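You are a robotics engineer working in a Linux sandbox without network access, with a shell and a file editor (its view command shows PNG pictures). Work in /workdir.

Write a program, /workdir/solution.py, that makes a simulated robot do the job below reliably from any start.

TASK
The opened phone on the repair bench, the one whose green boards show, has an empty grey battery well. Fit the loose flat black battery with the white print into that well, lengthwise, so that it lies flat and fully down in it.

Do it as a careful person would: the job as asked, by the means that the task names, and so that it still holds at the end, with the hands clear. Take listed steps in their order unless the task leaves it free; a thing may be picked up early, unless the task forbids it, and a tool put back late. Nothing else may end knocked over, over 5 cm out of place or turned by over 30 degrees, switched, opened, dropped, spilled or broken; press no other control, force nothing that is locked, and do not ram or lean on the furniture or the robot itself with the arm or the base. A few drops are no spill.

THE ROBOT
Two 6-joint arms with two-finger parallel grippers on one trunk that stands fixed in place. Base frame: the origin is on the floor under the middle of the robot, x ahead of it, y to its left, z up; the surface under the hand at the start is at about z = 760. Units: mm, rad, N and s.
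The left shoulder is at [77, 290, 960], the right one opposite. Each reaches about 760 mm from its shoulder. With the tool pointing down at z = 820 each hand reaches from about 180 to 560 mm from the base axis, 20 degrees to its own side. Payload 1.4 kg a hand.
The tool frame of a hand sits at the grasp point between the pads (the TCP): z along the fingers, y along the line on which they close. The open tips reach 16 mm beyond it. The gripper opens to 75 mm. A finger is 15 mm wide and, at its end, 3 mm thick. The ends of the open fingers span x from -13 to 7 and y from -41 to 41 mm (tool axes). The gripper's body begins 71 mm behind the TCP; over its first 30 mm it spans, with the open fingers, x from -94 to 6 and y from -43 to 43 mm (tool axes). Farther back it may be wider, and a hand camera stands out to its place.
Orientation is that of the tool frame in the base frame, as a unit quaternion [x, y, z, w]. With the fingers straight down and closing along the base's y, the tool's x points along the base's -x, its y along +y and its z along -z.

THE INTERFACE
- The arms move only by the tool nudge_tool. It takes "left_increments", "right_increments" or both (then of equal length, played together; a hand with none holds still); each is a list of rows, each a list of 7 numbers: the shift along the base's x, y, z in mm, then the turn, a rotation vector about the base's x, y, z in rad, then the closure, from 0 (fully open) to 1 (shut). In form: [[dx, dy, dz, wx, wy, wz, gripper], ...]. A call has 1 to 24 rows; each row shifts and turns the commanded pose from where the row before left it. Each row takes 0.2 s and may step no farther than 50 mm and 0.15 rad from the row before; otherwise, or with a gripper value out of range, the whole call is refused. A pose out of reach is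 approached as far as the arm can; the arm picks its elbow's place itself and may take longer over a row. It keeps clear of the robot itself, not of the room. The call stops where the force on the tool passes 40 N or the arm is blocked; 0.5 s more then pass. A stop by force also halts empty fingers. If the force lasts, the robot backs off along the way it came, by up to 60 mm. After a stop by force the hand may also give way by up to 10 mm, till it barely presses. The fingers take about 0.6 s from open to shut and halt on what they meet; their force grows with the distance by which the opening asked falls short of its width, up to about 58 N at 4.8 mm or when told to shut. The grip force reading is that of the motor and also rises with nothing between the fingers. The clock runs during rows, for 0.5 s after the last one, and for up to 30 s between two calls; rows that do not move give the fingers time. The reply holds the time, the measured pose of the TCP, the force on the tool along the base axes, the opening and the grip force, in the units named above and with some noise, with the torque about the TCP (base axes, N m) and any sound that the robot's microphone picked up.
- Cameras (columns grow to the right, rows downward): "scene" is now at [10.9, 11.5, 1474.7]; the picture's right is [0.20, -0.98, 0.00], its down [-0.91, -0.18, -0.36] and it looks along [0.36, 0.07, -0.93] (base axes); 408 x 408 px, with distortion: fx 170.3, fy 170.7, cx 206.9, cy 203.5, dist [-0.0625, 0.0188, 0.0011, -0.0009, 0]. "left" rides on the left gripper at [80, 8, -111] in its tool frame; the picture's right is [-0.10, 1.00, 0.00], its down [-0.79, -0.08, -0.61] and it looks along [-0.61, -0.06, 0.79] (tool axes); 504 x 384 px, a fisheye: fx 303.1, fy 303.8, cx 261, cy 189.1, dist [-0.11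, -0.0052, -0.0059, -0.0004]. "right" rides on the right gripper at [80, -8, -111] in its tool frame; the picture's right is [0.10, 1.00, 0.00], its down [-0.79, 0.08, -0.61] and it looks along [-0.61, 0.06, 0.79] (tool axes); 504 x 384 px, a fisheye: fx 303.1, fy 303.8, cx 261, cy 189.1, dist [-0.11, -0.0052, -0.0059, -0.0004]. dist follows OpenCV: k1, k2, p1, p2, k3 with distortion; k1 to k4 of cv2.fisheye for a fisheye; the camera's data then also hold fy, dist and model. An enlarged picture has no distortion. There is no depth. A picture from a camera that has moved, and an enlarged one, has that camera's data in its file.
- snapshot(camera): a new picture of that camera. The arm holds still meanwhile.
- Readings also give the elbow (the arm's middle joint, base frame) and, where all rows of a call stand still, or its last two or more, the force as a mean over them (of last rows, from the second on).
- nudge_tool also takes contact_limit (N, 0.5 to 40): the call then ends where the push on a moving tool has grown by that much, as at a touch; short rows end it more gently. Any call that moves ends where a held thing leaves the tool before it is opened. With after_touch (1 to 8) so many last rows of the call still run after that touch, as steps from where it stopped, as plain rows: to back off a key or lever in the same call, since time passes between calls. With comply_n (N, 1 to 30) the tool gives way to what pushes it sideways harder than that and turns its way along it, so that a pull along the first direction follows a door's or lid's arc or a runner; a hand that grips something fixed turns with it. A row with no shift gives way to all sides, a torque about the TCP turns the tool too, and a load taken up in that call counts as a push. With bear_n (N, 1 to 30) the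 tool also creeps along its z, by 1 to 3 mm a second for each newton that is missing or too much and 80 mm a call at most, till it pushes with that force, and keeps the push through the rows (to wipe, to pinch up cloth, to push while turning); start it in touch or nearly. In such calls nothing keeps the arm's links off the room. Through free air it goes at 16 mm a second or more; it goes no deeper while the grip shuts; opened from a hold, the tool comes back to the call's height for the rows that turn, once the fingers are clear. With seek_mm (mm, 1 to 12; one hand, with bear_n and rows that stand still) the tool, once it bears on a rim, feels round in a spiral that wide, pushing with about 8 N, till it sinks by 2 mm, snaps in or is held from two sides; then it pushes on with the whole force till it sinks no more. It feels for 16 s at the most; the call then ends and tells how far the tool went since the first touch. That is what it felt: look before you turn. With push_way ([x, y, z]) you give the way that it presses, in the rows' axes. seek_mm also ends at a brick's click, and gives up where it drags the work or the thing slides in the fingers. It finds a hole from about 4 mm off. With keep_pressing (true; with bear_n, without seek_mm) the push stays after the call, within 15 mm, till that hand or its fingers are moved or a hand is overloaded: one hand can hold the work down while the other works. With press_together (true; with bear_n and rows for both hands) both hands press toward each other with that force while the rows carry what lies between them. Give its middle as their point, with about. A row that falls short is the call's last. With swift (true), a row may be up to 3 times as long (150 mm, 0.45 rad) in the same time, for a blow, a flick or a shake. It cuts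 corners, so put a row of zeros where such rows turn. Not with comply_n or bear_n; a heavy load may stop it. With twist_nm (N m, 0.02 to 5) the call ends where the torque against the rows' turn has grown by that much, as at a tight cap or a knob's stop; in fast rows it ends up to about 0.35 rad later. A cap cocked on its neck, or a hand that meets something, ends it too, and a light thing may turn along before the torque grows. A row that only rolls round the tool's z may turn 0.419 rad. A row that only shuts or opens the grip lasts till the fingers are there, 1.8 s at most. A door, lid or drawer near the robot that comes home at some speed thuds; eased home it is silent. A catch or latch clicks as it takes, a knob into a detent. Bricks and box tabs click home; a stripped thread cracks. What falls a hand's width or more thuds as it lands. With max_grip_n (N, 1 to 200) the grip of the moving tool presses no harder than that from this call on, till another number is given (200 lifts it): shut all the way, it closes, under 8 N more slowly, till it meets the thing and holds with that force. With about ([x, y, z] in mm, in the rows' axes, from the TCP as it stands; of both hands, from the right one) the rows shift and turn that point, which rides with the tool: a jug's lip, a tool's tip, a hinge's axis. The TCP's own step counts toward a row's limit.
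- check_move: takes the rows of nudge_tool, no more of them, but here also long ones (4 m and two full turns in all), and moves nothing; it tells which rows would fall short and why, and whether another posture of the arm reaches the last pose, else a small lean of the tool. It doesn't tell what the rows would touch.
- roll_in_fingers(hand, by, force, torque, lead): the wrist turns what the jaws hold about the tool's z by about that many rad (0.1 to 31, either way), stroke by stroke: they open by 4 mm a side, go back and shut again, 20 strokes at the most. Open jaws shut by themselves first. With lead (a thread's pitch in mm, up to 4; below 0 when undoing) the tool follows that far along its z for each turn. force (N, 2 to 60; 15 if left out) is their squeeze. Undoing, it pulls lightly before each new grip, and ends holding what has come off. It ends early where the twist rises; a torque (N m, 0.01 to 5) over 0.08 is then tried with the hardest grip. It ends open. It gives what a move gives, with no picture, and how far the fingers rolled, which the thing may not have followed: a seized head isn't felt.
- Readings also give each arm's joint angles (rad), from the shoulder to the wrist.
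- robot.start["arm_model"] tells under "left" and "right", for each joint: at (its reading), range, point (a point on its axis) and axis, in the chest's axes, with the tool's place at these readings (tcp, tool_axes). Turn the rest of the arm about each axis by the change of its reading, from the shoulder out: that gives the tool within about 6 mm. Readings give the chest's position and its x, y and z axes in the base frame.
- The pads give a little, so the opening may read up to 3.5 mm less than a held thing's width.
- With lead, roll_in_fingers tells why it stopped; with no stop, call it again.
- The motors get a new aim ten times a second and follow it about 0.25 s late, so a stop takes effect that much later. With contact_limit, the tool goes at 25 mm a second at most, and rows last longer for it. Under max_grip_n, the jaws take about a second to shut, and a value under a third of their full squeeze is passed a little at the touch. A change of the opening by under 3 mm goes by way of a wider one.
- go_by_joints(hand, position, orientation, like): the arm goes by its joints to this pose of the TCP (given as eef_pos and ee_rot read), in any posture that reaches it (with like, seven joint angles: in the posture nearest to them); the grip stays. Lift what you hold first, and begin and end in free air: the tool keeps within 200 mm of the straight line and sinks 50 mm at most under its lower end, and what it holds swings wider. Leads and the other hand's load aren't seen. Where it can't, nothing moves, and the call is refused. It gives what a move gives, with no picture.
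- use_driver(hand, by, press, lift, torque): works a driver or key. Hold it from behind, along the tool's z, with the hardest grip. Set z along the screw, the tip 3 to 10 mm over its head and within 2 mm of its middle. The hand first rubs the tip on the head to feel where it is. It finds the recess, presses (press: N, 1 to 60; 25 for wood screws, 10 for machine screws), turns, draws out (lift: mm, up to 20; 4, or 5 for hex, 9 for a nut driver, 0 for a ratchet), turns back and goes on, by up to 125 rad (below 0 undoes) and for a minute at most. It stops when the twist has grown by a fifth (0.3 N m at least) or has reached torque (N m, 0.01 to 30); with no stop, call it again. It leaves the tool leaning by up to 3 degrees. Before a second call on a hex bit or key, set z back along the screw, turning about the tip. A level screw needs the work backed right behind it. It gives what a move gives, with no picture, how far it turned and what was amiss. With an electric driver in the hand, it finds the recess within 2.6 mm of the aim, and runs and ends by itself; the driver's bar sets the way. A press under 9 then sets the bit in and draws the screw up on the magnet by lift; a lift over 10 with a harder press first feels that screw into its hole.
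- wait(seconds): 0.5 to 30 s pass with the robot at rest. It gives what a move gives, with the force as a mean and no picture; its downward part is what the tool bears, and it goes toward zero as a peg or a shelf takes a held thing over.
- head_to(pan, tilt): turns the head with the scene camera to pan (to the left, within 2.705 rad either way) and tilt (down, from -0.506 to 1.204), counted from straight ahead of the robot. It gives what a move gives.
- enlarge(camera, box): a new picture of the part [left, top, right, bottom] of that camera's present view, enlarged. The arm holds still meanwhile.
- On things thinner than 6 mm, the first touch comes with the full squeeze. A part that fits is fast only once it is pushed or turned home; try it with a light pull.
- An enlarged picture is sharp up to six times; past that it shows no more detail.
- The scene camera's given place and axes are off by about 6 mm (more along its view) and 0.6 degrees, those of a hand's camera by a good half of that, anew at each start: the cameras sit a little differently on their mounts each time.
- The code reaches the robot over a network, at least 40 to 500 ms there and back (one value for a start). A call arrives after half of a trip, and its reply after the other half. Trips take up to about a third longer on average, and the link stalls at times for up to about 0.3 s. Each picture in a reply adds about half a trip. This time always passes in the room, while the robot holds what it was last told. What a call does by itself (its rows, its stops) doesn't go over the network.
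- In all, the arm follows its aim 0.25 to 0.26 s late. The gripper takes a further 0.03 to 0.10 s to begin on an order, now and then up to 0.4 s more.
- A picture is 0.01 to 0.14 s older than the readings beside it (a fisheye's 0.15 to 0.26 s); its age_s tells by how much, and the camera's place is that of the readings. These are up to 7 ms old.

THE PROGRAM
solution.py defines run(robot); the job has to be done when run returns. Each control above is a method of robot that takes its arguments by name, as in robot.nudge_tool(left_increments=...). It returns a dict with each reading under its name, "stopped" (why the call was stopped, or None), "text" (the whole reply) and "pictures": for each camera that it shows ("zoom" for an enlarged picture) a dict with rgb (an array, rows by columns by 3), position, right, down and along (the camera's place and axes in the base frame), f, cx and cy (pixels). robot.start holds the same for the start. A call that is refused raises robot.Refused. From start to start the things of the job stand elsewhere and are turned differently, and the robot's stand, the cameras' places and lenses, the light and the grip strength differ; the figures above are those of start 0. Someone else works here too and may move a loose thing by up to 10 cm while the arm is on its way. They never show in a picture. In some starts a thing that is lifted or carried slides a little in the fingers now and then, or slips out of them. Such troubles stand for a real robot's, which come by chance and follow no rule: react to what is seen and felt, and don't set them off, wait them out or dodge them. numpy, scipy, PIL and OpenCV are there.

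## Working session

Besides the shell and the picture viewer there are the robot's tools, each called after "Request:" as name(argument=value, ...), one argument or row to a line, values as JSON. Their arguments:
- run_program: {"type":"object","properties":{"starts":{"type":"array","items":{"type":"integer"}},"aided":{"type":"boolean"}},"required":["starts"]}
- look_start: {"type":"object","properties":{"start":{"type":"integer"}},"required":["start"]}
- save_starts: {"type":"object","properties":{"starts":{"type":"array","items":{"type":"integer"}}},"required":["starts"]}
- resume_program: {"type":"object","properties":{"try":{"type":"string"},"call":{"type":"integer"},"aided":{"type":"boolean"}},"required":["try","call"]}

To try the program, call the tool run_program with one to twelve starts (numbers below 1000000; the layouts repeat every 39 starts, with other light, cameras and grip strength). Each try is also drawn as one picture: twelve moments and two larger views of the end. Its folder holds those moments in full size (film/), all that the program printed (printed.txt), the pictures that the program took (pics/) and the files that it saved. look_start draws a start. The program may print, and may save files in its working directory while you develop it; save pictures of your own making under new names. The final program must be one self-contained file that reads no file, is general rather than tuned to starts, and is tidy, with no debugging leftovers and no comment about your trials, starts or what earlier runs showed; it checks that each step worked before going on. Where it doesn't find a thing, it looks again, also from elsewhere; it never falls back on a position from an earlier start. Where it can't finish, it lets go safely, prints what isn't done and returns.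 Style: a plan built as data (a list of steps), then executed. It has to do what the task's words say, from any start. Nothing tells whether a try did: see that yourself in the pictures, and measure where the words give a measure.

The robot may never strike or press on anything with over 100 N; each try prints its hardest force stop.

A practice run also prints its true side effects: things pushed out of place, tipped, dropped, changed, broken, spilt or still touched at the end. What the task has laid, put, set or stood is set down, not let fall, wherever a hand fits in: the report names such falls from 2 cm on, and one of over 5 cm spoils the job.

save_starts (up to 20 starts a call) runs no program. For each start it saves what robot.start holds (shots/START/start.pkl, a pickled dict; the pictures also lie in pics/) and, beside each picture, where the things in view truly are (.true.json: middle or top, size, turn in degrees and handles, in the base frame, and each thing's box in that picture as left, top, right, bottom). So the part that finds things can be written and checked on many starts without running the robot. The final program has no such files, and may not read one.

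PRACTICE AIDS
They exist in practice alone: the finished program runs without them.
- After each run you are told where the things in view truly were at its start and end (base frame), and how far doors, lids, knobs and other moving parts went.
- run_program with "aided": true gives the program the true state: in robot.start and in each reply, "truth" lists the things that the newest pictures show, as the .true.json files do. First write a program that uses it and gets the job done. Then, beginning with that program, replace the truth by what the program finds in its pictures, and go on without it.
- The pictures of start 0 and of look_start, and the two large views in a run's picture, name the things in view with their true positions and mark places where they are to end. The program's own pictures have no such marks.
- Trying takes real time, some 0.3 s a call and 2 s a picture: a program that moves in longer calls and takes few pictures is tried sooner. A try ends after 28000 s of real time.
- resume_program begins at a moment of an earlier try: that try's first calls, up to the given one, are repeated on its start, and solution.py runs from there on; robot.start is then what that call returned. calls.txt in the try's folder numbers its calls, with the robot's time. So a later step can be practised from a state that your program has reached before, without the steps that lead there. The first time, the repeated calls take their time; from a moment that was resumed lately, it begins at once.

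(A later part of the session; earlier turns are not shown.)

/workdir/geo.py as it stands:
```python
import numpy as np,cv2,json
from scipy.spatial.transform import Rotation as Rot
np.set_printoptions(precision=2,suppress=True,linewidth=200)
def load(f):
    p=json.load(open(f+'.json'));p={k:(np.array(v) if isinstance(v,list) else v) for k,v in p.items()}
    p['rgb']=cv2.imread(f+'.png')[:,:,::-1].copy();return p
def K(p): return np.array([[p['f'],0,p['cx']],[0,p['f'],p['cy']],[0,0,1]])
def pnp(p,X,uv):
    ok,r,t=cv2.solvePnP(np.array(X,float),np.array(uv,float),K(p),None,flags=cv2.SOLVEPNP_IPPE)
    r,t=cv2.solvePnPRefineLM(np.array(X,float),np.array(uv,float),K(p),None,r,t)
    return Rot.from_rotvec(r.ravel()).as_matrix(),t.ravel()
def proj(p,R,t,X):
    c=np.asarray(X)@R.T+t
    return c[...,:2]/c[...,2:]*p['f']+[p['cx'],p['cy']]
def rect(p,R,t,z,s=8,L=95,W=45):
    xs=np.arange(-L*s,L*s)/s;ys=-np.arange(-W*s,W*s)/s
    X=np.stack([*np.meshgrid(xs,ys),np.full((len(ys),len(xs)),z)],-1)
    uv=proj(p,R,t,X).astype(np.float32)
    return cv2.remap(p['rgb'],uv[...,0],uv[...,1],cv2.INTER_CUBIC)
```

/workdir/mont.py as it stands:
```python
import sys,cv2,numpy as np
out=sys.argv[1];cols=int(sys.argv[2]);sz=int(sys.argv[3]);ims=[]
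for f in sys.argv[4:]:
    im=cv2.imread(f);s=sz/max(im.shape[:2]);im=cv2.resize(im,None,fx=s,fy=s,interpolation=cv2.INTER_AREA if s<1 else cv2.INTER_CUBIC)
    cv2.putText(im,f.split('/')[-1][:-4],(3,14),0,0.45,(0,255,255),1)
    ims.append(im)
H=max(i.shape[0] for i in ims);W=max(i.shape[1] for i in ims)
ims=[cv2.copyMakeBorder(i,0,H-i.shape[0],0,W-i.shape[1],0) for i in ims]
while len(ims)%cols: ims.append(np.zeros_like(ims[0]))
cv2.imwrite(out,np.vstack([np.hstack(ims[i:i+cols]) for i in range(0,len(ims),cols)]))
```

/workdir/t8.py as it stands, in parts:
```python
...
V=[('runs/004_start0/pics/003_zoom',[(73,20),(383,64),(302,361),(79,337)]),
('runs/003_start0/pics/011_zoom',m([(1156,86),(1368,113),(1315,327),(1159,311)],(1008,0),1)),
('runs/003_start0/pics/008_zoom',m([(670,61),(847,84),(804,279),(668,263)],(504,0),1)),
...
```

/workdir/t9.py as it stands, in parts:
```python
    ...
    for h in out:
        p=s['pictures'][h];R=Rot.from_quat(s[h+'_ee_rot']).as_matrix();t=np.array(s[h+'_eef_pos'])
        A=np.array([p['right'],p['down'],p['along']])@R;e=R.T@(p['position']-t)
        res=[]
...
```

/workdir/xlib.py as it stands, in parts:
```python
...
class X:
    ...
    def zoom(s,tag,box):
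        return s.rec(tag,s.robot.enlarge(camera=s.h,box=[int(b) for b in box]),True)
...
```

View /workdir/v/a.png

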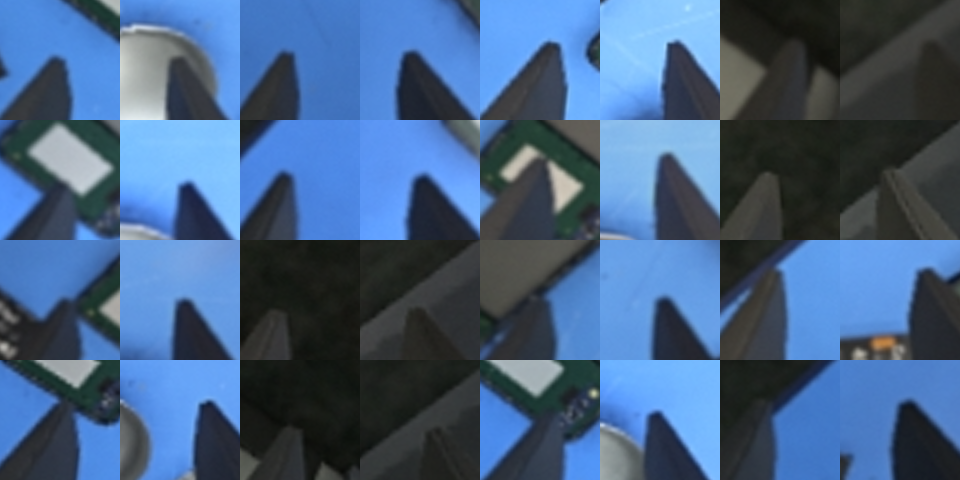

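```bash
cd /workdir; mkdir -p src; cat > src/a_geometry.py <<'E'
"""Fit the loose battery into the empty well of the opened phone.

The arms are soft and their readings are off, so every fine move is worked out from a
hand camera's picture, as the pose of one thing against another. The battery is gripped
across its width and tipped so that its far end goes into the well first. It is slid up
to the well's end wall, which squares it, and is then let down flat.

Poses are 4 x 4 matrices in the base frame, in mm. A hand's pose is that of the point
midway between its fingertips: x away from its camera, y across the jaws, z up the fingers.
"""
import cv2
import numpy as np
from numpy.linalg import inv, norm
from scipy.ndimage import gaussian_filter1d, map_coordinates
from scipy.optimize import least_squares
from scipy.spatial.transform import Rotation

BENCH_Z = 760.0

# The battery, from the middle of its printed face; x runs along it.
LENGTH, WIDTH, THICK = 85.0, 63.0, 3.3

# The phone, from the bench under the middle of its well; x runs toward the small board.
WELL_LENGTH, WELL_WIDTH = 87.4, 68.0
FLOOR_Z, BOARD_Z, RIM_Z = 1.9, 5.2, 6.8
PHONE_OUTLINE = (-91.4, 66.7, -38.0, 38.0)
SHIELD_CANS = [(48.15, 58.4, -8.15, 8.15), (-79.0, -56.5, -8.25, 24.2)]
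CAN_Z = 5.3

# The gripper.
FULL_OPENING = 75.0
TCP_TO_TIPS = np.array([[-1.0, 0, 0, 3], [0, 1, 0, 0], [0, 0, -1, 16], [0, 0, 0, 1]])
TIP_CORNER_X, TIP_THICK = -3.2, 2.4


class Trouble(Exception):
    """A step did not do what it should."""


# ---------------------------------------------------------------- geometry

def frame(x=0.0, y=0.0, z=0.0, yaw=0.0, pitch=0.0, roll=0.0):
    """A pose; angles in degrees. A positive pitch takes the x axis down."""
    pose = np.eye(4)
    pose[:3, :3] = Rotation.from_euler("ZYX", [yaw, pitch, roll], degrees=True).as_matrix()
    pose[:3, 3] = x, y, z
    return pose


def numbers(pose):
    """The arguments of frame() that give this pose."""
    return np.r_[pose[:3, 3], Rotation.from_matrix(pose[:3, :3]).as_euler("ZYX", degrees=True)]


def apply(pose, points):
    return np.asarray(points, float) @ pose[:3, :3].T + pose[:3, 3]


def step_between(start, end):
    """The shift and the rotation vector, in base axes, from one pose to another."""
    turn = Rotation.from_matrix(end[:3, :3] @ start[:3, :3].T).as_rotvec()
    return np.r_[end[:3, 3] - start[:3, 3], turn]


def stepped(pose, step):
    moved = np.eye(4)
    moved[:3, :3] = cv2.Rodrigues(np.array(step[3:], float))[0] @ pose[:3, :3]
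    moved[:3, 3] = pose[:3, 3] + step[:3]
    return moved


def raised(pose, height):
    return frame(z=height) @ pose


def wrapped(degrees):
    return (degrees + 180.0) % 360.0 - 180.0


def corners(x0, x1, y0, y1, z=0.0):
    return np.array([(x0, y0, z), (x1, y0, z), (x1, y1, z), (x0, y1, z)], float)


def around(pose, half_x, half_y):
    return apply(pose, corners(-half_x, half_x, -half_y, half_y))

E
cat > src/b_vision.py <<'E'

# ---------------------------------------------------------------- pictures

def pixels_of(camera, points):
    """Where points of the base frame show in a camera's own, distorted picture."""
    local = (points - camera["position"]) @ np.array([camera[k] for k in ("right", "down", "along")]).T
    aside = np.hypot(local[:, 0], local[:, 1]) + 1e-9
    angle = np.minimum(np.arctan2(aside, local[:, 2]), 1.1)
    if camera["model"] == "fisheye":
        radius = angle * (1 + camera["dist"][0] * angle ** 2 + camera["dist"][1] * angle ** 4)
    else:
        radius = np.tan(angle)
        radius = radius * (1 + camera["dist"][0] * radius ** 2 + camera["dist"][1] * radius ** 4)
    return local[:, :2] * (camera["f"] * radius / aside)[:, None] + [camera["cx"], camera["cy"]]


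def enlarged(robot, name, camera, points):
    """An enlarged picture that holds the given points."""
    pixels = pixels_of(camera, points)
    size = np.array(camera["rgb"].shape[1::-1])
    low = np.clip(pixels.min(0), 0, size - 40)
    high = np.clip(pixels.max(0), low + 40, size)
    reply = robot.enlarge(camera=name, box=[int(v) for v in (*low, *high)])
    return View(reply["pictures"]["zoom"])


class View:
    """An undistorted picture with the pose of its camera."""

    def __init__(self, picture):
        self.rgb = np.asarray(picture["rgb"], np.float32)
        self.camera = np.eye(4)
        self.camera[:3, :3] = Rotation.from_matrix(
            np.array([picture[k] for k in ("right", "down", "along")]).T).as_matrix()
        self.camera[:3, 3] = picture["position"]
        self.focal = picture["f"]
        self.centre = np.array([picture["cx"], picture["cy"]])

    def project(self, points):
        local = (points - self.camera[:3, 3]) @ self.camera[:3, :3]
        return local[..., :2] / np.maximum(local[..., 2:], 1.0) * self.focal + self.centre

    def pixels_per_mm(self, pose):
        return self.focal / norm(pose[:3, 3] - self.camera[:3, 3])

    def eye_in(self, pose):
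        return apply(inv(pose), self.camera[:3, 3])

    def plan(self, pose, half_x, half_y, grain):
        """The xy plane of a pose as seen from straight above: x in columns, y in rows."""
        columns, rows = (grain * np.arange(-round(h / grain), round(h / grain) + 1) for h in (half_x, half_y))
        x, y = np.meshgrid(columns, rows)
        pixels = self.project(apply(pose, np.stack([x, y, 0 * x], -1))).astype(np.float32)
        blur = 0.4 * grain * self.pixels_per_mm(pose)
        rgb = cv2.GaussianBlur(self.rgb, (0, 0), blur) if blur > 0.6 else self.rgb
        return cv2.remap(rgb, pixels[..., 0], pixels[..., 1], cv2.INTER_LINEAR)


def refined(pose, misfit, scatter):
    """The nearby pose with the least misfit (pixels); what the picture leaves open stays."""
    scale = np.array([1, 1, 1, 0.01, 0.01, 0.01])
    stay = scatter * np.array([0.01, 0.01, 0.05, 0.05, 0.05, 0.01])
    solved = least_squares(lambda v: np.r_[misfit(stepped(pose, v * scale)), v * stay], np.zeros(6),
                           loss="cauchy", f_scale=scatter, max_nfev=30)
    return stepped(pose, solved.x * scale)


# ---------------------------------------------------------------- coarse search

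def bench_blueness(rgb):
    blueness = rgb[..., 2] - rgb[..., 0]
    return max(float(np.percentile(blueness, 80)), 40.0)


def looks(plan):
    """How far each pixel is bare bench, green board or something light, each from 0 to 1."""
    red, green, blue = np.moveaxis(plan, -1, 0)
    unit = bench_blueness(plan)
    bench = np.clip(((blue - red) / unit - 0.22) / 0.25, 0, 1)
    return {
        "bench": bench,
        "green": np.clip((green - np.maximum(red, blue - 8)) / (0.07 * unit), 0, 1) * (red < 0.8 * green) * (1 - bench),
        "light": np.clip((np.minimum(red, blue) / unit - 0.3) / 0.5, 0, 1) * (1 - bench),
    }


def turned(image, yaw):
    middle = (image.shape[0] - 1) / 2
    return cv2.warpAffine(image, cv2.getRotationMatrix2D((middle, middle), -yaw, 1), image.shape[::-1])


def zone_scorer(plan, zones, grain):
    """Scores places for a thing given as zones: (look, weight, rectangle, hole in it or None)."""
    maps = looks(plan)
    half = int(max(np.hypot(*np.abs(np.reshape(z[2], (2, 2))).max(1)) for z in zones) / grain) + 2
    x, y = np.meshgrid(*[grain * np.arange(-half, half + 1)] * 2)

    def cover(x0, x1, y0, y1):
        return (np.clip(np.minimum(x - x0, x1 - x) / grain + 0.5, 0, 1)
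                * np.clip(np.minimum(y - y0, y1 - y) / grain + 0.5, 0, 1))

    kernels = {}
    for look, weight, rectangle, hole in zones:
        area = cover(*rectangle) - (cover(*hole) if hole else 0)
        kernels[look] = kernels.get(look, 0) + (weight * area / area.sum()).astype(np.float32)
    return lambda yaw: sum(cv2.filter2D(maps[look].astype(np.float32), -1, turned(kernel, yaw),
                                        borderType=cv2.BORDER_CONSTANT) for look, kernel in kernels.items())


def best_place(scorer, plane, radius, grain):
    """The best score within a radius of a plane's origin, over all turns, and its pose."""
    def best_at(yaw):
        scores = scorer(yaw)
        x, y = np.meshgrid(*[grain * (np.arange(n) - (n - 1) / 2) for n in scores.shape[::-1]])
        peak = np.argmax(np.where(np.hypot(x, y) <= radius, scores, -np.inf))
        return float(scores.flat[peak]), x.flat[peak], y.flat[peak], yaw

    rough = max(best_at(yaw) for yaw in range(0, 360, 6))
    score, x, y, yaw = max(best_at(rough[3] + change) for change in np.arange(-3, 3.1, 1.5))
    return score, plane @ frame(x, y, yaw=yaw)


def grown(rectangle, margin):
    return tuple(np.add(rectangle, [-margin, margin, -margin, margin]))


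BATTERY_OUTLINE = (-LENGTH / 2, LENGTH / 2, -WIDTH / 2, WIDTH / 2)
BATTERY_ZONES = [
    ("bench", -1.0, BATTERY_OUTLINE, None),
    ("bench", 0.8, grown(BATTERY_OUTLINE, 7), grown(BATTERY_OUTLINE, 1)),
    ("light", -0.5, BATTERY_OUTLINE, None),
    ("green", -1.0, BATTERY_OUTLINE, None),
    ("light", 0.5, (14, 37, -26, -11), None),       # the white label
]
PHONE_ZONES = [
    ("bench", -1.0, PHONE_OUTLINE, None),
    ("bench", 0.6, grown(PHONE_OUTLINE, 8), grown(PHONE_OUTLINE, 1)),
    ("green", 0.3, (-86, -45, -22, 32), SHIELD_CANS[1]),
    ("green", 0.3, (45, 62, -31, 31), SHIELD_CANS[0]),
    ("green", -0.6, (-40, 40, -30, 30), None),
    ("light", 0.3, SHIELD_CANS[0], None),
    ("light", 0.3, SHIELD_CANS[1], None),
]


def search_zones(view, zones, plane, radius):
    grain = 2.0
    plan = view.plan(plane, radius + 110, radius + 110, grain)
    return best_place(zone_scorer(plan, zones, grain), plane, radius, grain)


# ---------------------------------------------------------------- fine poses from edges

BLUE, LIGHT = np.array([-1, 0, 1], np.float32), np.array([0.6, 0.3, 0.1], np.float32)


def sides(rectangle, inset, spacing):
    """For each side of a rectangle: points along it (at z = 0) and its outward direction."""
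    points = corners(*rectangle)
    for start, end in zip(points, np.roll(points, -1, 0)):
        length = norm(end - start)
        along = (end - start) / length
        stations = np.linspace(inset, length - inset, max(4, int(length / spacing)))
        yield start + stations[:, None] * along, np.array([along[1], -along[0], 0])


def outline_edges(rectangle, low, high, inset, eye):
    """A block's outline against the bench: a side that faces the eye ends at its foot."""
    for points, outward in sides(rectangle, inset, 4.0):
        faces_eye = (eye - points[0]) @ outward > 0
        yield points + [0, 0, low if faces_eye else high], outward, BLUE


def battery_edges(eye, fine):
    return list(outline_edges(BATTERY_OUTLINE, 0.4 - THICK, -0.4, 4, eye))


def phone_edges(eye, fine):
    edges = list(outline_edges(PHONE_OUTLINE, 0.3, 6.1, 13, eye))
    if fine:
        for can in SHIELD_CANS:
            edges += [(points + [0, 0, CAN_Z], -outward, LIGHT) for points, outward in sides(can, 1.5, 1.3)]
    return edges


def edge_points(view, pose, edges, span):
    """For each model point the nearest clear edge: point, pixel, normal, number of the edge."""
    found = []
    for number, (points, bright_way, colour) in enumerate(edges):
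        image = view.rgb @ colour
        pixels = view.project(apply(pose, points))
        along = (pixels[-1] - pixels[0]) / (norm(pixels[-1] - pixels[0]) + 1e-9)
        normal = np.array([-along[1], along[0]])
        normal *= np.sign((view.project(apply(pose, points[0] + bright_way)) - pixels[0]) @ normal)
        offsets = np.arange(-span, span + 0.1, 0.25)
        probes = pixels[:, None] + offsets[:, None] * normal
        profile = np.mean([map_coordinates(image, (probes + k * along)[..., ::-1].transpose(2, 0, 1),
                                           order=1, cval=np.nan) for k in (-1, 0, 1)], 0)
        slope = 4 * gaussian_filter1d(profile, 3, axis=1, order=1, mode="nearest")
        for point, pixel, row in zip(points, pixels, slope):
            k = int(np.argmax(np.nan_to_num(row)))
            if np.isfinite(row).all() and 0 < k < len(row) - 1 and row[k] > 5:
                between = 0.5 * (row[k - 1] - row[k + 1]) / (row[k - 1] - 2 * row[k] + row[k + 1] - 1e-9)
                found.append(np.r_[point, pixel + (offsets[k] + 0.25 * between) * normal, normal, number])
    return np.array(found).reshape(-1, 8)


def fit_edges(view, model, pose, spans=(7, 4, 2.5, 1.5, 0.8)):
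    """Draws a model's edges onto the picture's: the pose, and the share of each edge that fits."""
    for span_mm in spans:
        edges = model(view.eye_in(pose), span_mm < 3)
        span = max(2.5, span_mm * view.pixels_per_mm(pose))
        found = edge_points(view, pose, edges, span)
        if len(found) < 15:
            return pose, np.zeros(len(model(view.eye_in(pose), True)))

        def misfit(trial):
            return np.sum((view.project(apply(trial, found[:, :3])) - found[:, 3:5]) * found[:, 5:7], 1)

        pose = refined(pose, misfit, span / 6)
    close = np.abs(misfit(pose)) < max(0.8, 0.35 * view.pixels_per_mm(pose))
    counts = np.bincount(found[close, 7].astype(int), minlength=len(edges))
    return pose, counts / [len(points) for points, _, _ in edges]


# ---------------------------------------------------------------- the battery's print

class Print:
    """The battery's printed face as first seen. It shows the battery's pose on any background."""

    GRAIN, PATCH = 0.25, 22

    def __init__(self, view, pose):
        self.face = self.detail(view.plan(pose, LENGTH / 2 - 1.5, WIDTH / 2 - 1.5, self.GRAIN), 10)
        self.small = self.detail(view.plan(pose, LENGTH / 2 - 2, WIDTH / 2 - 2, 1.0), 7)
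        across, down = (cv2.Sobel(cv2.GaussianBlur(self.face, (0, 0), 1.5), -1, *d) for d in ((1, 0), (0, 1)))
        self.spots, p = [], self.PATCH
        for row in range(p, self.face.shape[0] - p, p):
            for column in range(p, self.face.shape[1] - p, p):
                slopes = np.stack([g[row - p:row + p + 1, column - p:column + p + 1].ravel() for g in (across, down)])
                self.spots.append((np.linalg.eigvalsh(slopes @ slopes.T)[0], row, column))
        strongest = max(self.spots)[0]
        self.spots = [(row, column) for strength, row, column in self.spots if strength > 0.03 * strongest]

    @staticmethod
    def detail(plan, width):
        grey = plan @ LIGHT
        return cv2.GaussianBlur(grey, (0, 0), 0.9) - cv2.GaussianBlur(grey, (0, 0), width)

    def search(self, view, plane, radius):
        plan = self.detail(view.plan(plane, radius + 52, radius + 52, 1.0), 7)
        rows, columns = ((105 - n) // 2 for n in self.small.shape)
        pattern = np.pad(self.small - self.small.mean(), ((rows,), (columns,)))
        inside = np.pad(np.ones_like(self.small), ((rows,), (columns,)))

        def scorer(yaw):
            power = cv2.matchTemplate(plan ** 2, turned(inside, yaw), cv2.TM_CCORR)
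            match = cv2.matchTemplate(plan, turned(pattern, yaw), cv2.TM_CCORR)
            return match / (norm(pattern) * np.sqrt(np.maximum(power, 25 * self.small.size)))

        return best_place(scorer, plane, radius, 1.0)

    def track(self, view, pose):
        """The battery's pose near a guess, or None."""
        p, middle = self.PATCH, (np.array(self.face.shape[::-1]) - 1) / 2
        for reach in (24, 8, 4):
            plan = self.detail(view.plan(pose, *((middle + reach) * self.GRAIN), self.GRAIN), 10)
            points, seen = [], []
            for row, column in self.spots:
                scores = cv2.matchTemplate(plan[row - p:row + p + 1 + 2 * reach, column - p:column + p + 1 + 2 * reach],
                                           self.face[row - p:row + p + 1, column - p:column + p + 1],
                                           cv2.TM_CCOEFF_NORMED)
                _, best, _, (x, y) = cv2.minMaxLoc(scores)
                if best > 0.55 and 0 < min(x, y) and max(x, y) < 2 * reach:
                    between = [0.5 * (a - c) / (a - 2 * b + c - 1e-9)
                               for a, b, c in (scores[y, x - 1:x + 2], scores[y - 1:y + 2, x])]
                    points.append(np.r_[([column, row] - middle) * self.GRAIN, 0])
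                    seen.append(points[-1] + np.r_[(np.array([x, y]) + between - reach) * self.GRAIN, 0])
            if len(points) < 12:
                return None
            pixels = view.project(apply(pose, seen))

            def misfit(trial):
                return (view.project(apply(trial, points)) - pixels).ravel()

            pose = refined(pose, misfit, reach / 12)
        close = norm(misfit(pose).reshape(-1, 2), axis=1) < max(0.6, 0.25 * view.pixels_per_mm(pose))
        return pose if close.sum() >= max(12, 0.3 * len(self.spots)) else None


# ---------------------------------------------------------------- the fingertips

def fingertip_ray(view, tip):
    """The direction in which the camera sees a fingertip expected at a pose, or None."""
    grain, half = 0.1, 11.0
    toward = (view.camera[:3, 3] - tip[:3, 3]) / norm(view.camera[:3, 3] - tip[:3, 3])
    down = np.cross(tip[:3, 1], toward)
    down /= norm(down)
    window = np.eye(4)
    window[:3] = np.c_[np.cross(toward, down), down, -toward, tip[:3, 3]]
    blue = view.plan(window, half, half, grain)[..., 2]
    dark, bright = np.percentile(blue, [4, 60])
    if bright < 1.7 * dark + 10:
        return None
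    _, parts = cv2.connectedComponents((blue < (dark + bright) / 2).astype(np.uint8))
    rows, columns = np.nonzero(parts == np.argmax(np.bincount(parts[-1], parts[-1] > 0)))
    top = rows.min()
    if top < 10 or top > 190 or np.ptp(columns[rows < top + 25]) > 48:
        return None
    point = apply(window, [columns[rows < top + 8].mean() * grain - half, top * grain - half, 0])
    return (point - view.camera[:3, 3]) / norm(point - view.camera[:3, 3])

E
cat > t10.py <<'E'
exec(open('src/a_geometry.py').read()+open('src/b_vision.py').read())
import geo,time,glob
np.set_printoptions(precision=2,suppress=True,linewidth=200)
V=lambda f:View(geo.load(f))
pr=None
for f in ['003_start0/pics/008','003_start0/pics/004','003_start0/pics/011','004_start0/pics/003']:
    v=V('runs/'+f+'_zoom');t=time.time()
    s,p=search_zones(v,BATTERY_ZONES,frame(420,-30,763),80)
    p2,sh=fit_edges(v,battery_edges,p)
    if pr is None: pr=Print(v,p2);print(len(pr.spots))
    s2,p3=pr.search(v,frame(420,-30,763),80);p4=pr.track(v,p3)
    print(round(s,2),numbers(p2),sh,round(s2,2),numbers(inv(p2)@p4),round(time.time()-t,2))
for f in ['003_start0/pics/045','003_start0/pics/051','004_start0/pics/012']+['005_start0/pics/0%d'%k for k in(15,17,19,22,24,26,29,31)]:
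    v=V('runs/'+f+'_zoom');t=time.time()
    s,p=search_zones(v,PHONE_ZONES,frame(320,80,765),80)
    p2,sh=fit_edges(v,phone_edges,p@frame(z=-5))
    print(round(s,2),numbers(p2),sh,round(time.time()-t,2))
E
python3 t10.py
```

```text
94
1.08 [ 401.77  -57.52  761.95 -168.89   -1.91   -0.88] [1. 1. 1. 1.] 0.9 [ 0.    0.    0.    0.    0.01 -0.  ] 3.7
1.1 [ 400.33  -57.63  761.56 -168.9    -2.26   -0.64] [1. 1. 1. 1.] 0.91 [-0.07  0.   -0.22  0.04  0.1  -0.18] 3.26
0.78 [ 402.38  -57.57  762.01 -168.9    -1.76   -0.97] [1. 1. 1. 1.] 0.9 [-0.02 -0.03 -0.02  0.03  0.    0.09] 3.28
0.78 [ 402.72  -57.56  762.26 -168.91   -1.54   -1.06] [1. 1. 1. 1.] 0.9 [-0.15 -0.04 -0.07 -0.   -0.15  0.2 ] 3.36
1.59 [333.76  98.65 760.72 132.84  -1.68   1.1 ] [1. 1. 1. 1. 1. 1. 1. 1. 1. 1. 1. 1.] 2.81
1.59 [336.1   97.94 760.64 132.76  -1.68   0.76] [1.   0.84 0.85 1.   1.   1.   1.   1.   1.   1.   1.   1.  ] 3.02
0.76 [335.57  98.35 761.38 132.83  -1.6    0.77] [1.   0.32 1.   1.   1.   1.   1.   1.   1.   1.   1.   0.96] 2.93
0.97 [330.13 101.85 760.98 132.96  -2.22   0.78] [0.9  1.   0.97 0.   1.   1.   1.   1.   0.65 1.   0.82 0.  ] 2.83
0.85 [331.47  97.46 760.17 132.8   -2.11   0.25] [0.82 1.   0.9  0.   1.   1.   1.   1.   0.18 1.   0.35 0.  ] 2.81
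1.11 [331.7  101.99 764.76 133.08  -2.11   1.46] [1. 1. 1. 0. 1. 1. 1. 1. 1. 1. 1. 1.] 3.18
1.56 [334.59 103.64 762.74 132.97  -2.01   1.32] [1.  1.  0.9 1.  1.  1.  1.  1.  1.  1.  1.  1. ] 2.87
1.12 [336.61 104.47 763.28 133.72  -2.79   0.57] [1. 1. 1. 1. 1. 1. 1. 1. 1. 1. 1. 1.] 2.86
1.59 [337.59  96.08 763.15 133.05  -1.45  -0.  ] [1. 1. 1. 1. 1. 0. 1. 0. 1. 1. 1. 1.] 2.85
1.01 [338.88  97.1  762.81 132.63  -1.62   0.3 ] [1.   0.   0.97 1.   0.86 0.   0.71 1.   1.   1.   1.   0.96] 2.84
0.42 [355.46  81.41 761.21 -47.23   1.83  -0.9 ] [0.79 1.   0.95 0.   0.   0.   0.57 0.   0.   0.   0.   0.  ] 2.86
```

```bash
cd /workdir; python3 - <<'E'
s=open('src/b_vision.py').read()
s=s.replace('''def bench_blueness(rgb):
    blueness = rgb[..., 2] - rgb[..., 0]
    return max(float(np.percentile(blueness, 80)), 40.0)


''','')
s=s.replace("unit = bench_blueness(plan)","unit = np.percentile(np.r_[(blue - red)[blue > red + 40], 40], 60)")
open('src/b_vision.py','w').write(s)
E
cat > src/c_hand.py <<'E'

# ---------------------------------------------------------------- the arms

class Arm:
    """One arm's joints, as the robot describes them."""

    def __init__(self, start, side):
        model = start["arm_model"][side]
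        chest = np.eye(4)
        chest[:3] = np.c_[np.transpose(start["chest axes"]), start["chest position"]]
        limits = np.array(model["range"])
        self.used = limits[:, 1] > limits[:, 0]
        self.home = np.array(model["at"])[self.used]
        self.low, self.high = limits[self.used].T
        self.points = apply(chest, model["point"])[self.used]
        axes = np.array(model["axis"])[self.used] @ chest[:3, :3].T
        self.axes = axes / norm(axes, axis=1)[:, None]
        tool = np.eye(4)
        tool[:3] = np.c_[Rotation.from_matrix(np.transpose(model["tool_axes"])).as_matrix(), model["tcp"]]
        self.tips = chest @ tool @ TCP_TO_TIPS
        upper, fore = np.diff(self.points[1:4], axis=0)
        self.span = norm(upper) + norm(fore)
        self.straight = self.home[2] - np.arccos(upper @ fore / norm(upper) / norm(fore))
        self.low[2] = self.straight + 0.12

    def forward(self, joints):
        """The fingertips' pose, and how it changes with each joint."""
        chain, points, axes = np.eye(4), [], []
        for point, axis, turn in zip(self.points, self.axes, joints - self.home):
            points.append(apply(chain, point))
            axes.append(chain[:3, :3] @ axis)
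            link = stepped(np.eye(4), np.r_[0, 0, 0, axis * turn])
            link[:3, 3] = point - link[:3, :3] @ point
            chain = chain @ link
        pose = chain @ self.tips
        return pose, np.c_[np.cross(axes, pose[:3, 3] - np.array(points)), axes].T

    def solve(self, goal, joints):
        """The joints that come nearest to a pose, and by how many mm they miss it."""
        weights = np.array([1, 1, 1, 150, 150, 150])
        for _ in range(40):
            pose, jacobian = self.forward(joints)
            miss = weights * step_between(pose, goal)
            if norm(miss) < 0.02:
                break
            slopes = weights[:, None] * jacobian
            free = np.ones(6)
            for _ in range(2):
                change = np.linalg.solve((slopes * free).T @ (slopes * free) + 20 * np.eye(6), free * (miss @ slopes))
                free = free * ~((joints <= self.low) & (change < 0) | (joints >= self.high) & (change > 0))
            joints = np.clip(joints + change / max(1.0, np.abs(change).max() / 0.4), self.low, self.high)
        return joints, norm(miss)

    def bearing(self, pose):
        """The direction, in degrees, in which a pose lies from the arm's foot."""
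        x, y = pose[:2, 3] - self.points[0, :2]
        return np.degrees(np.arctan2(y, x))

    def twist(self, pose):
        return wrapped(numbers(pose)[3] - self.bearing(pose))

    def room(self, pose):
        """About how many mm lie between a pose and the end of the arm's range."""
        if abs(self.twist(pose)) > 135:
            return -100.0
        seed = self.home.copy()
        seed[0] += np.radians(self.bearing(pose) - self.bearing(self.tips)) * self.axes[0, 2]
        seed[5] += np.radians(self.twist(pose) - self.twist(self.tips)) * self.axes[5, 2]
        joints, miss = self.solve(pose, np.clip(seed, self.low, self.high))
        if miss > 0.5:
            return -miss
        stretch = self.span * (1 - np.cos((joints[2] - self.straight) / 2))
        return min(stretch, 150 * np.minimum(joints - self.low, self.high - joints)[[0, 1, 3, 4, 5]].min())

    def way(self, start, goal, stride):
        """Poses on the straight way to a goal, turning the way that the wrist allows."""
        swing = wrapped(self.bearing(goal) - self.bearing(start)) + self.twist(goal) - self.twist(start)
        shift = goal[:3, 3] - start[:3, 3]
        lean = step_between(start, frame(yaw=-swing) @ goal)[3:]
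        count = int(max(norm(shift) / stride, (abs(np.radians(swing)) + norm(lean)) / 0.11)) + 1
        return [stepped(stepped(start, np.r_[0, 0, 0, share * lean]), share * np.r_[shift, 0, 0, np.radians(swing)])
                for share in np.arange(1, count + 1) / count]


class Hand:
    """Moves one hand and looks through its camera.

    Each joint rests behind its order, by its friction, on the side that it came from. The
    hand learns these lags as it goes and sends each order that far ahead.
    """

    def __init__(self, robot, side):
        self.robot, self.side = robot, side
        self.arm = Arm(robot.start, side)
        self.read(robot.start)
        self.order = self.pose
        self.closure = 0.0
        self.lag_up = 1e-3 * np.array([4.0, 10, 5, 5, 4, 6])
        self.lag_down = -self.lag_up
        self.lens = robot.start["pictures"][side]
        self.mount = inv(self.pose) @ View(self.lens).camera
        self.mount_error = None

    def read(self, reply):
        tool = np.eye(4)
        tool[:3] = np.c_[Rotation.from_quat(reply[self.side + "_ee_rot"]).as_matrix(), reply[self.side + "_eef_pos"]]
        self.pose = tool @ TCP_TO_TIPS
        self.joints = self.arm.solve(self.pose, np.array(reply[self.side + "_joint angles"])[self.arm.used])[0]
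        self.opening = reply[self.side + "_width"]
        self.force = np.array(reply[self.side + "_wrist_force"])

    def send(self, orders, **options):
        """Runs through ordered poses; False if the robot stopped short."""
        rows = []
        for order in orders:
            step = step_between(self.order @ inv(TCP_TO_TIPS), order @ inv(TCP_TO_TIPS))
            parts = int(max(norm(step[:3]) / 48, norm(step[3:]) / 0.145)) + 1
            rows += [[*map(float, step / parts), float(self.closure)]] * parts
            self.order = order
        for first in range(0, len(rows), 24):
            reply = self.robot.nudge_tool(**{self.side + "_increments": rows[first:first + 24]}, **options)
            self.read(reply)
            if reply["stopped"] or "out of reach" in reply["text"]:
                self.order = self.pose
                return False
        return True

    def move(self, *goals, stride=25.0, free=True):
        """Goes through the goals in straight lines. `free` says that it touches nothing."""
        start = joints = self.joints
        lag = self.arm.solve(self.order, joints)[0] - joints
        pose, orders, last_change = self.pose, [], np.zeros(6)
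        for goal in goals:
            before = joints
            for pose in self.arm.way(pose, goal, stride):
                onward = self.arm.solve(pose, joints)[0]
                lag = np.clip(lag + 3 * (onward - joints), self.lag_down, self.lag_up)
                joints = onward
                orders.append(self.arm.forward(np.clip(joints + lag, self.arm.low - 0.02, self.arm.high - 0.003))[0])
            last_change = joints - before
        done = self.send(orders + orders[-1:])
        if done and free:
            seen = np.clip(joints + lag - self.joints, -0.03, 0.03)
            steady = (np.abs(self.joints - start) > 0.008) & (stride <= 12)
            up = steady & (last_change > 0) & (lag == self.lag_up)
            down = steady & (last_change < 0) & (lag == self.lag_down)
            self.lag_up = np.where(up, np.maximum(0.5 * (self.lag_up + seen), 0), self.lag_up)
            self.lag_down = np.where(down, np.minimum(0.5 * (self.lag_down + seen), 0), self.lag_down)
        return done

    def shift_order(self, x=0.0, y=0.0, z=0.0, rows=1):
        """Moves the order itself: against a thing, this changes the push."""
        start = self.order
        return self.send([frame(*np.array([x, y, z]) * k / rows) @ start for k in range(1, rows + 1)])

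    def set_jaws(self, opening, rows=2, **options):
        self.closure = float(np.clip(1 - opening / FULL_OPENING, 0, 1))
        self.send([self.order] * rows, **options)

    def look(self, points):
        """An enlarged view of the points. The hand's pose is then the one that goes with it."""
        camera = self.pose @ self.mount
        lens = dict(self.lens, position=camera[:3, 3], right=camera[:3, 0], down=camera[:3, 1], along=camera[:3, 2])
        view = enlarged(self.robot, self.side, lens, np.asarray(points))
        self.pose = view.camera @ inv(self.mount)
        if self.mount_error is not None:
            view.camera[:3, 3] += self.pose[:3, :3] @ self.mount_error
        return view

    def calibrate(self):
        """Finds where the camera truly sits, from the open fingertips in its picture."""
        if self.mount_error is not None:
            return True
        tips = [frame(TIP_CORNER_X, side * (self.opening + TIP_THICK) / 2) for side in (-1, 1)]
        view = self.look(around(self.pose, 14, FULL_OPENING / 2 + 14))
        rays = [fingertip_ray(view, self.pose @ tip) for tip in tips]
        if any(ray is None for ray in rays):
            return False
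        across = [np.eye(3) - np.outer(ray, ray) for ray in rays]
        eye = np.linalg.solve(sum(across), sum(a @ (self.pose @ tip)[:3, 3] for a, tip in zip(across, tips)))
        error = self.pose[:3, :3].T @ (eye - view.camera[:3, 3])
        if norm(error) > 11 or any(norm(a @ ((self.pose @ tip)[:3, 3] - eye)) > 0.8 for a, tip in zip(across, tips)):
            return False
        self.mount_error = error
        return True

E
cat > src/x1.py <<'E'
import pickle
np.set_printoptions(precision=2,suppress=True,linewidth=200)
def truth(robot):
    return {t['name']:t for t in robot.start['truth']}
def run(robot):
    T=truth(robot);b=T['fitted battery'];w=T['phone battery well']
    L=Hand(robot,'left');H=Hand(robot,'right')
    L.move(frame(260,380,980))
    B=frame(*b['centre'][:2],763.3,b['yaw'])
    opts=[frame(z=-THICK,yaw=f,pitch=-10) for f in(0,180)]
    print([H.arm.room(B@g) for g in opts])
    G=max(opts,key=lambda g:H.arm.room(B@g))
    pr=None
    def see(radius=0):
        nonlocal B,pr
        v=H.look(around(B,55+radius,45+radius))
        if radius:
            s,p=search_zones(v,BATTERY_ZONES,frame(*B[:3,3]),radius);B,sh=fit_edges(v,battery_edges,p)
            print('search',s,sh)
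        elif pr is None:
            B,sh=fit_edges(v,battery_edges,B);print(sh);pr=Print(v,B)
        else:
            p=pr.track(v,B)
            if p is None: s,p=pr.search(v,B,15);p=pr.track(v,p)
            B=p
        print('B',numbers(B),'tips in B',numbers(inv(B)@H.pose),'F',H.force,H.opening)
    for h in (70,35,25):
        H.move(raised(B@G,h),stride=25 if h>50 else 10);print('cal',H.calibrate(),H.mount_error)
        robot.wait(seconds=3);see(110)
    see()
    for h in (12,7):
        H.move(raised(B@G,h),stride=6);see()
    H.move(raised(B@G,-1),stride=5,free=False);see()
    for k in range(3):
        H.shift_order(z=-3);see()
    H.set_jaws(0,rows=8,max_grip_n=20);see()
    rel=inv(H.pose)@B
    H.move(raised(H.pose,25),stride=10);B=H.pose@rel;see()
    print(H.lag_up*1e3,H.lag_down*1e3)
    pickle.dump((pr.__dict__,B,H.mount_error,H.order,H.lag_up,H.lag_down),open('state.pkl','wb'))
E
cat src/a_geometry.py src/b_vision.py src/c_hand.py src/x1.py > solution.py
```

```text
(no output)
```

Request:
run_program(
  starts=[3],
  aided=true,
)

```text
start 3: the program ran to its end; ended at 47 s after 30 calls; force stops 0; side effects: phone battery is still touched; picture: runs/008_start3/film.png
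truly, at the start (base frame, mm): fitted battery middle [437.0, -150.0, 762.0], turned 156.0 degrees; phone battery well top [373.0, 65.0, 762.0], turned 135.0 degrees; opened phone middle [382.0, 57.0, 763.0], turned 135.0 degrees; steel parts dish middle [481.0, 163.0, 768.0], turned 135.0 degrees; flux tin lid middle [343.0, 315.0, 776.0], turned 135.0 degrees; flux tin middle [343.0, 315.0, 768.0], turned 135.0 degrees; nylon spudger middle [429.0, 316.0, 762.0], turned 137.0 degrees; straight tweezers leg middle [537.0, 208.0, 764.0], turned to -0.0 degrees (shut 0.0, open 2.0); straight tweezers middle [529.0, 216.0, 761.0], turned 133.0 degrees; SIM card tray middle [509.0, 296.0, 764.0], turned 136.0 degrees; yellow screen cloth middle [582.0, 70.0, 761.0]; opening pick middle [449.0, 363.0, 763.0], turned -175.0 degrees; SIM card tray middle [532.0, 307.0, 764.0], turned 138.0 degrees; opening pick middle [495.0, 367.0, 763.0], turned 135.0 degrees; speaker module middle [394.0, 415.0, 765.0], turned 125.0 degrees; SIM card tray middle [551.0, 321.0, 764.0], turned 124.0 degrees
truly, at the end (base frame, mm): fitted battery middle [435.0, -151.0, 781.0], turned 156.0 degrees; phone battery well top [373.0, 65.0, 762.0], turned 135.0 degrees; inner cover middle [594.0, -255.0, 761.0], turned 135.0 degrees; opened phone middle [382.0, 57.0, 763.0], turned 135.0 degrees; glass dish middle [247.0, 445.0, 775.0], turned 135.0 degrees; flux tin lid middle [343.0, 315.0, 776.0], turned 135.0 degrees; cracked screen glass middle [672.0, -71.0, 769.0], turned -134.0 degrees; cracked phone middle [672.0, -71.0, 764.0], turned -134.0 degrees; flux tin middle [343.0, 315.0, 768.0], turned 135.0 degrees; suction cup middle [350.0, 487.0, 781.0], turned 165.0 degrees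; speaker module middle [394.0, 415.0, 765.0], turned 125.0 degrees; yellow screen cloth middle [582.0, 70.0, 761.0]; battery tester middle [159.0, 513.0, 767.0], turned 135.0 degrees; camera module middle [421.0, 431.0, 765.0], turned 155.0 degrees; nylon spudger middle [429.0, 316.0, 762.0], turned 137.0 degrees; opening pick middle [449.0, 363.0, 763.0], turned -175.0 degrees
truly, parts that move: straight tweezers leg turns from 0 (shut) to 2 (open) degrees: -0 at the start, -0 to -0 on the way, -0 at the end; battery test button slides from 0 (shut) to 2 (open) mm: -0 at the start, -0 to -0 on the way, -0 at the end
[np.float64(-32.37041891104414), np.float64(124.95665775672286)]
cal False None
search 1.1005444526672363 [1. 1. 1. 1.]
B [ 440.94 -145.62  761.69  156.05    0.59   -2.  ] tips in B [   2.7     3.35   68.79 -179.64   -9.39   -1.73] F [-3.1 -2.4 -0.3] 74.8
cal False None
search 1.0830059051513672 [1. 1. 1. 1.]
B [ 440.48 -147.66  761.3   155.79    0.74   -2.03] tips in B [  -0.68   -2.23   32.55 -179.95   -9.81   -0.27] F [ 0.1 -0.1  0.9] 74.8
cal False None
search 1.0989303588867188 [1. 1. 1. 1.]
B [ 440.29 -148.21  761.6   155.71    0.75   -1.96] tips in B [ -0.48  -1.6   21.97 179.84  -9.86   0.37] F [-0.2  1.2  2.6] 74.8
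[1. 1. 1. 1.]
B [ 439.96 -147.87  762.16  155.88    0.93   -2.36] tips in B [ -1.13  -1.69  21.15 179.72  -9.77   0.04] F [-0.2  1.2  2.6] 74.8
B [ 439.   -148.03  761.9   155.97    0.97   -2.32] tips in B [  -0.8    -0.84    8.91 -179.97   -9.88    0.06] F [0.6 1.  2.4] 74.8
B [ 438.88 -147.05  762.3   156.1     1.05   -2.32] tips in B [  0.15   0.85   2.61 179.96 -10.1    0.04] F [-0.9 -0.1  1.2] 74.8
B [ 438.89 -147.68  761.99  156.      0.98   -2.39] tips in B [ -1.51  -1.69   0.52 179.87 -10.28   0.6 ] F [-2.6 -0.8  2.5] 74.8
B [ 438.83 -147.23  761.78  156.05    0.97   -2.39] tips in B [ -1.52  -1.68   0.44 179.87 -10.29   0.6 ] F [-1.9  0.1  5.7] 74.8
B [ 438.91 -147.08  761.47  156.07    0.95   -2.4 ] tips in B [ -1.52  -1.69   0.43 179.87 -10.3    0.59] F [-3.5 -0.9  6.9] 74.8
B [ 438.89 -147.1   761.17  156.07    0.95   -2.39] tips in B [ -1.52  -1.69   0.42 179.87 -10.3    0.6 ] F [-3.8 -1.6  8.1] 74.8
B [ 438.64 -148.19  761.22  155.98    0.97   -2.33] tips in B [ -1.63  -1.84   0.25 179.94 -10.35   0.4 ] F [-3.6 -2.3  7.3] 62.5
B [ 436.93 -149.02  782.63  155.96    3.51   -2.12] tips in B [ -1.73  -1.87   1.23 179.64  -7.5    0.34] F [ 1.3  0.8 -2.6] 62.5
[4.   9.49 4.6  4.1  4.   6.  ] [ -4.   -13.18  -5.29  -5.38  -6.01  -6.  ]
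```

```bash
cd /workdir; ls runs/008_start3/pics | grep zoom.png | tr '\n' ' '; cat > t11.py <<'E'
exec(open('src/a_geometry.py').read()+open('src/b_vision.py').read()+open('src/c_hand.py').read())
import geo,glob,pickle
np.set_printoptions(precision=2,suppress=True,linewidth=200)
class R: start=pickle.load(open('shots/3/start.pkl','rb'))
H=Hand(R,'right')
fs=sorted(glob.glob('runs/008_start3/pics/*zoom.png'))
for f in fs[0:6:2]:
    v=View(geo.load(f[:-4]));pose=v.camera@inv(H.mount)
    tips=[frame(TIP_CORNER_X, side * (74.8 + TIP_THICK) / 2) for side in (-1, 1)]
    rays=[fingertip_ray(v,pose@t) for t in tips];print(rays)
    if all(r is not None for r in rays):
        across = [np.eye(3) - np.outer(ray, ray) for ray in rays]
        eye = np.linalg.solve(sum(across), sum(a @ (pose @ tip)[:3, 3] for a, tip in zip(across, tips)))
        print(pose[:3,:3].T@(eye-v.camera[:3,3]),[norm(a @ ((pose @ tip)[:3, 3] - eye)) for a, tip in zip(across, tips)])
E
python3 t11.py; python3 mont.py v/a.png 3 450 $(ls runs/008_start3/pics/*zoom.png | sed -n '1p;13p;15p')
```

```text
004_zoom.png 006_zoom.png 009_zoom.png 011_zoom.png 014_zoom.png 016_zoom.png 017_zoom.png 020_zoom.png 022_zoom.png 025_zoom.png 027_zoom.png 029_zoom.png 031_zoom.png 034_zoom.png 036_zoom.png [array([ 0.49, -0.45, -0.74]), None]
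[array([ 0.51, -0.44, -0.74]), None]
[array([ 0.51, -0.44, -0.74]), None]
```

View /workdir/v/a.png

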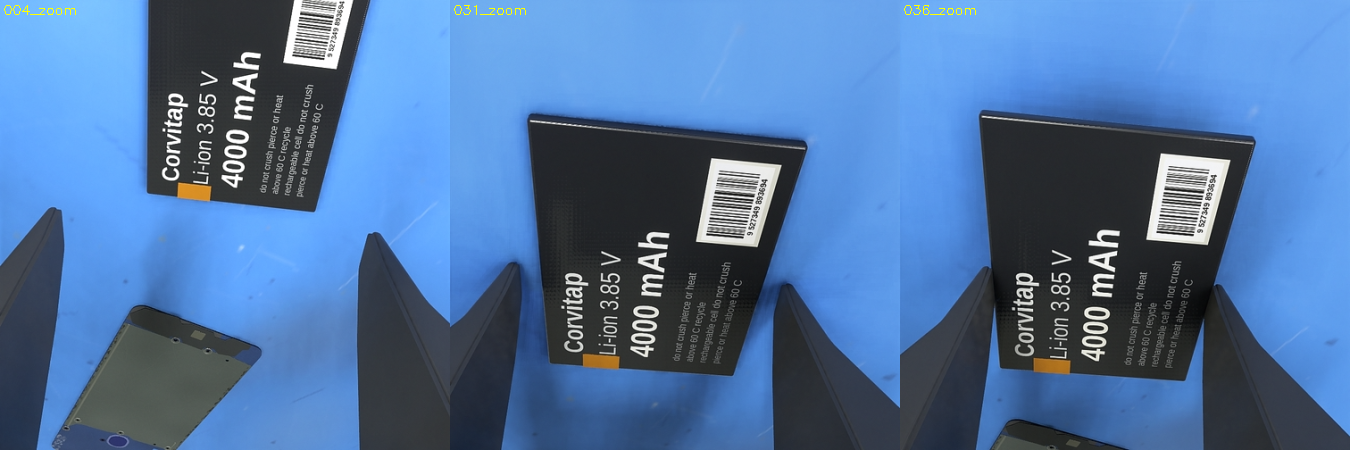

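```bash
cd /workdir; cat > t11.py <<'E'
exec(open('src/a_geometry.py').read()+open('src/b_vision.py').read().replace("    top = rows.min()\n","    top = rows.min();print(top,[(int(columns[rows==top+k].min()),int(columns[rows==top+k].max())) for k in(1,3,6,12,25)]);W.append(cv2.resize(view.plan(window, half, half, grain)[40:180,40:180],None,fx=2,fy=2))\n")+open('src/c_hand.py').read())
import geo,glob,pickle
W=[]
np.set_printoptions(precision=2,suppress=True,linewidth=200)
for st,f,w in[(3,'runs/008_start3/pics/004_zoom',74.8),(0,'runs/003_start0/pics/011_zoom',74.9),(9,'runs/007_start9/pics/007_zoom',75),(0,'runs/004_start0/pics/008_zoom',0)]:
    class R: start=pickle.load(open(f'shots/{st}/start.pkl','rb'))
    H=Hand(R,'right')
    v=View(geo.load(f));pose=v.camera@inv(H.mount)
    tips=[frame(TIP_CORNER_X, side * (w + TIP_THICK) / 2) for side in (-1, 1)]
    rays=[fingertip_ray(v,pose@t) for t in tips]
cv2.imwrite('v/a.png',np.vstack([np.hstack(W[:4]),np.hstack((W+W)[4:8])])[:,:,::-1])
E
python3 t11.py
```

```text
116 [(84, 95), (81, 97), (78, 107), (73, 109), (64, 111)]
108 [(87, 98), (85, 102), (75, 105), (73, 110), (71, 121)]
115 [(81, 92), (78, 94), (76, 103), (71, 105), (62, 106)]
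113 [(88, 99), (85, 103), (76, 106), (74, 111), (72, 122)]
104 [(90, 102), (87, 105), (84, 114), (80, 116), (71, 118)]
104 [(118, 130), (116, 133), (106, 137), (104, 142), (101, 154)]
91 [(201, 220), (177, 220), (141, 220), (71, 220), (0, 220)]
89 [(200, 220), (177, 220), (141, 220), (70, 220), (0, 220)][ WARN:0@0.673] global loadsave.cpp:1063 imwrite_ Unsupported depth image for selected encoder is fallbacked to CV_8U.
```

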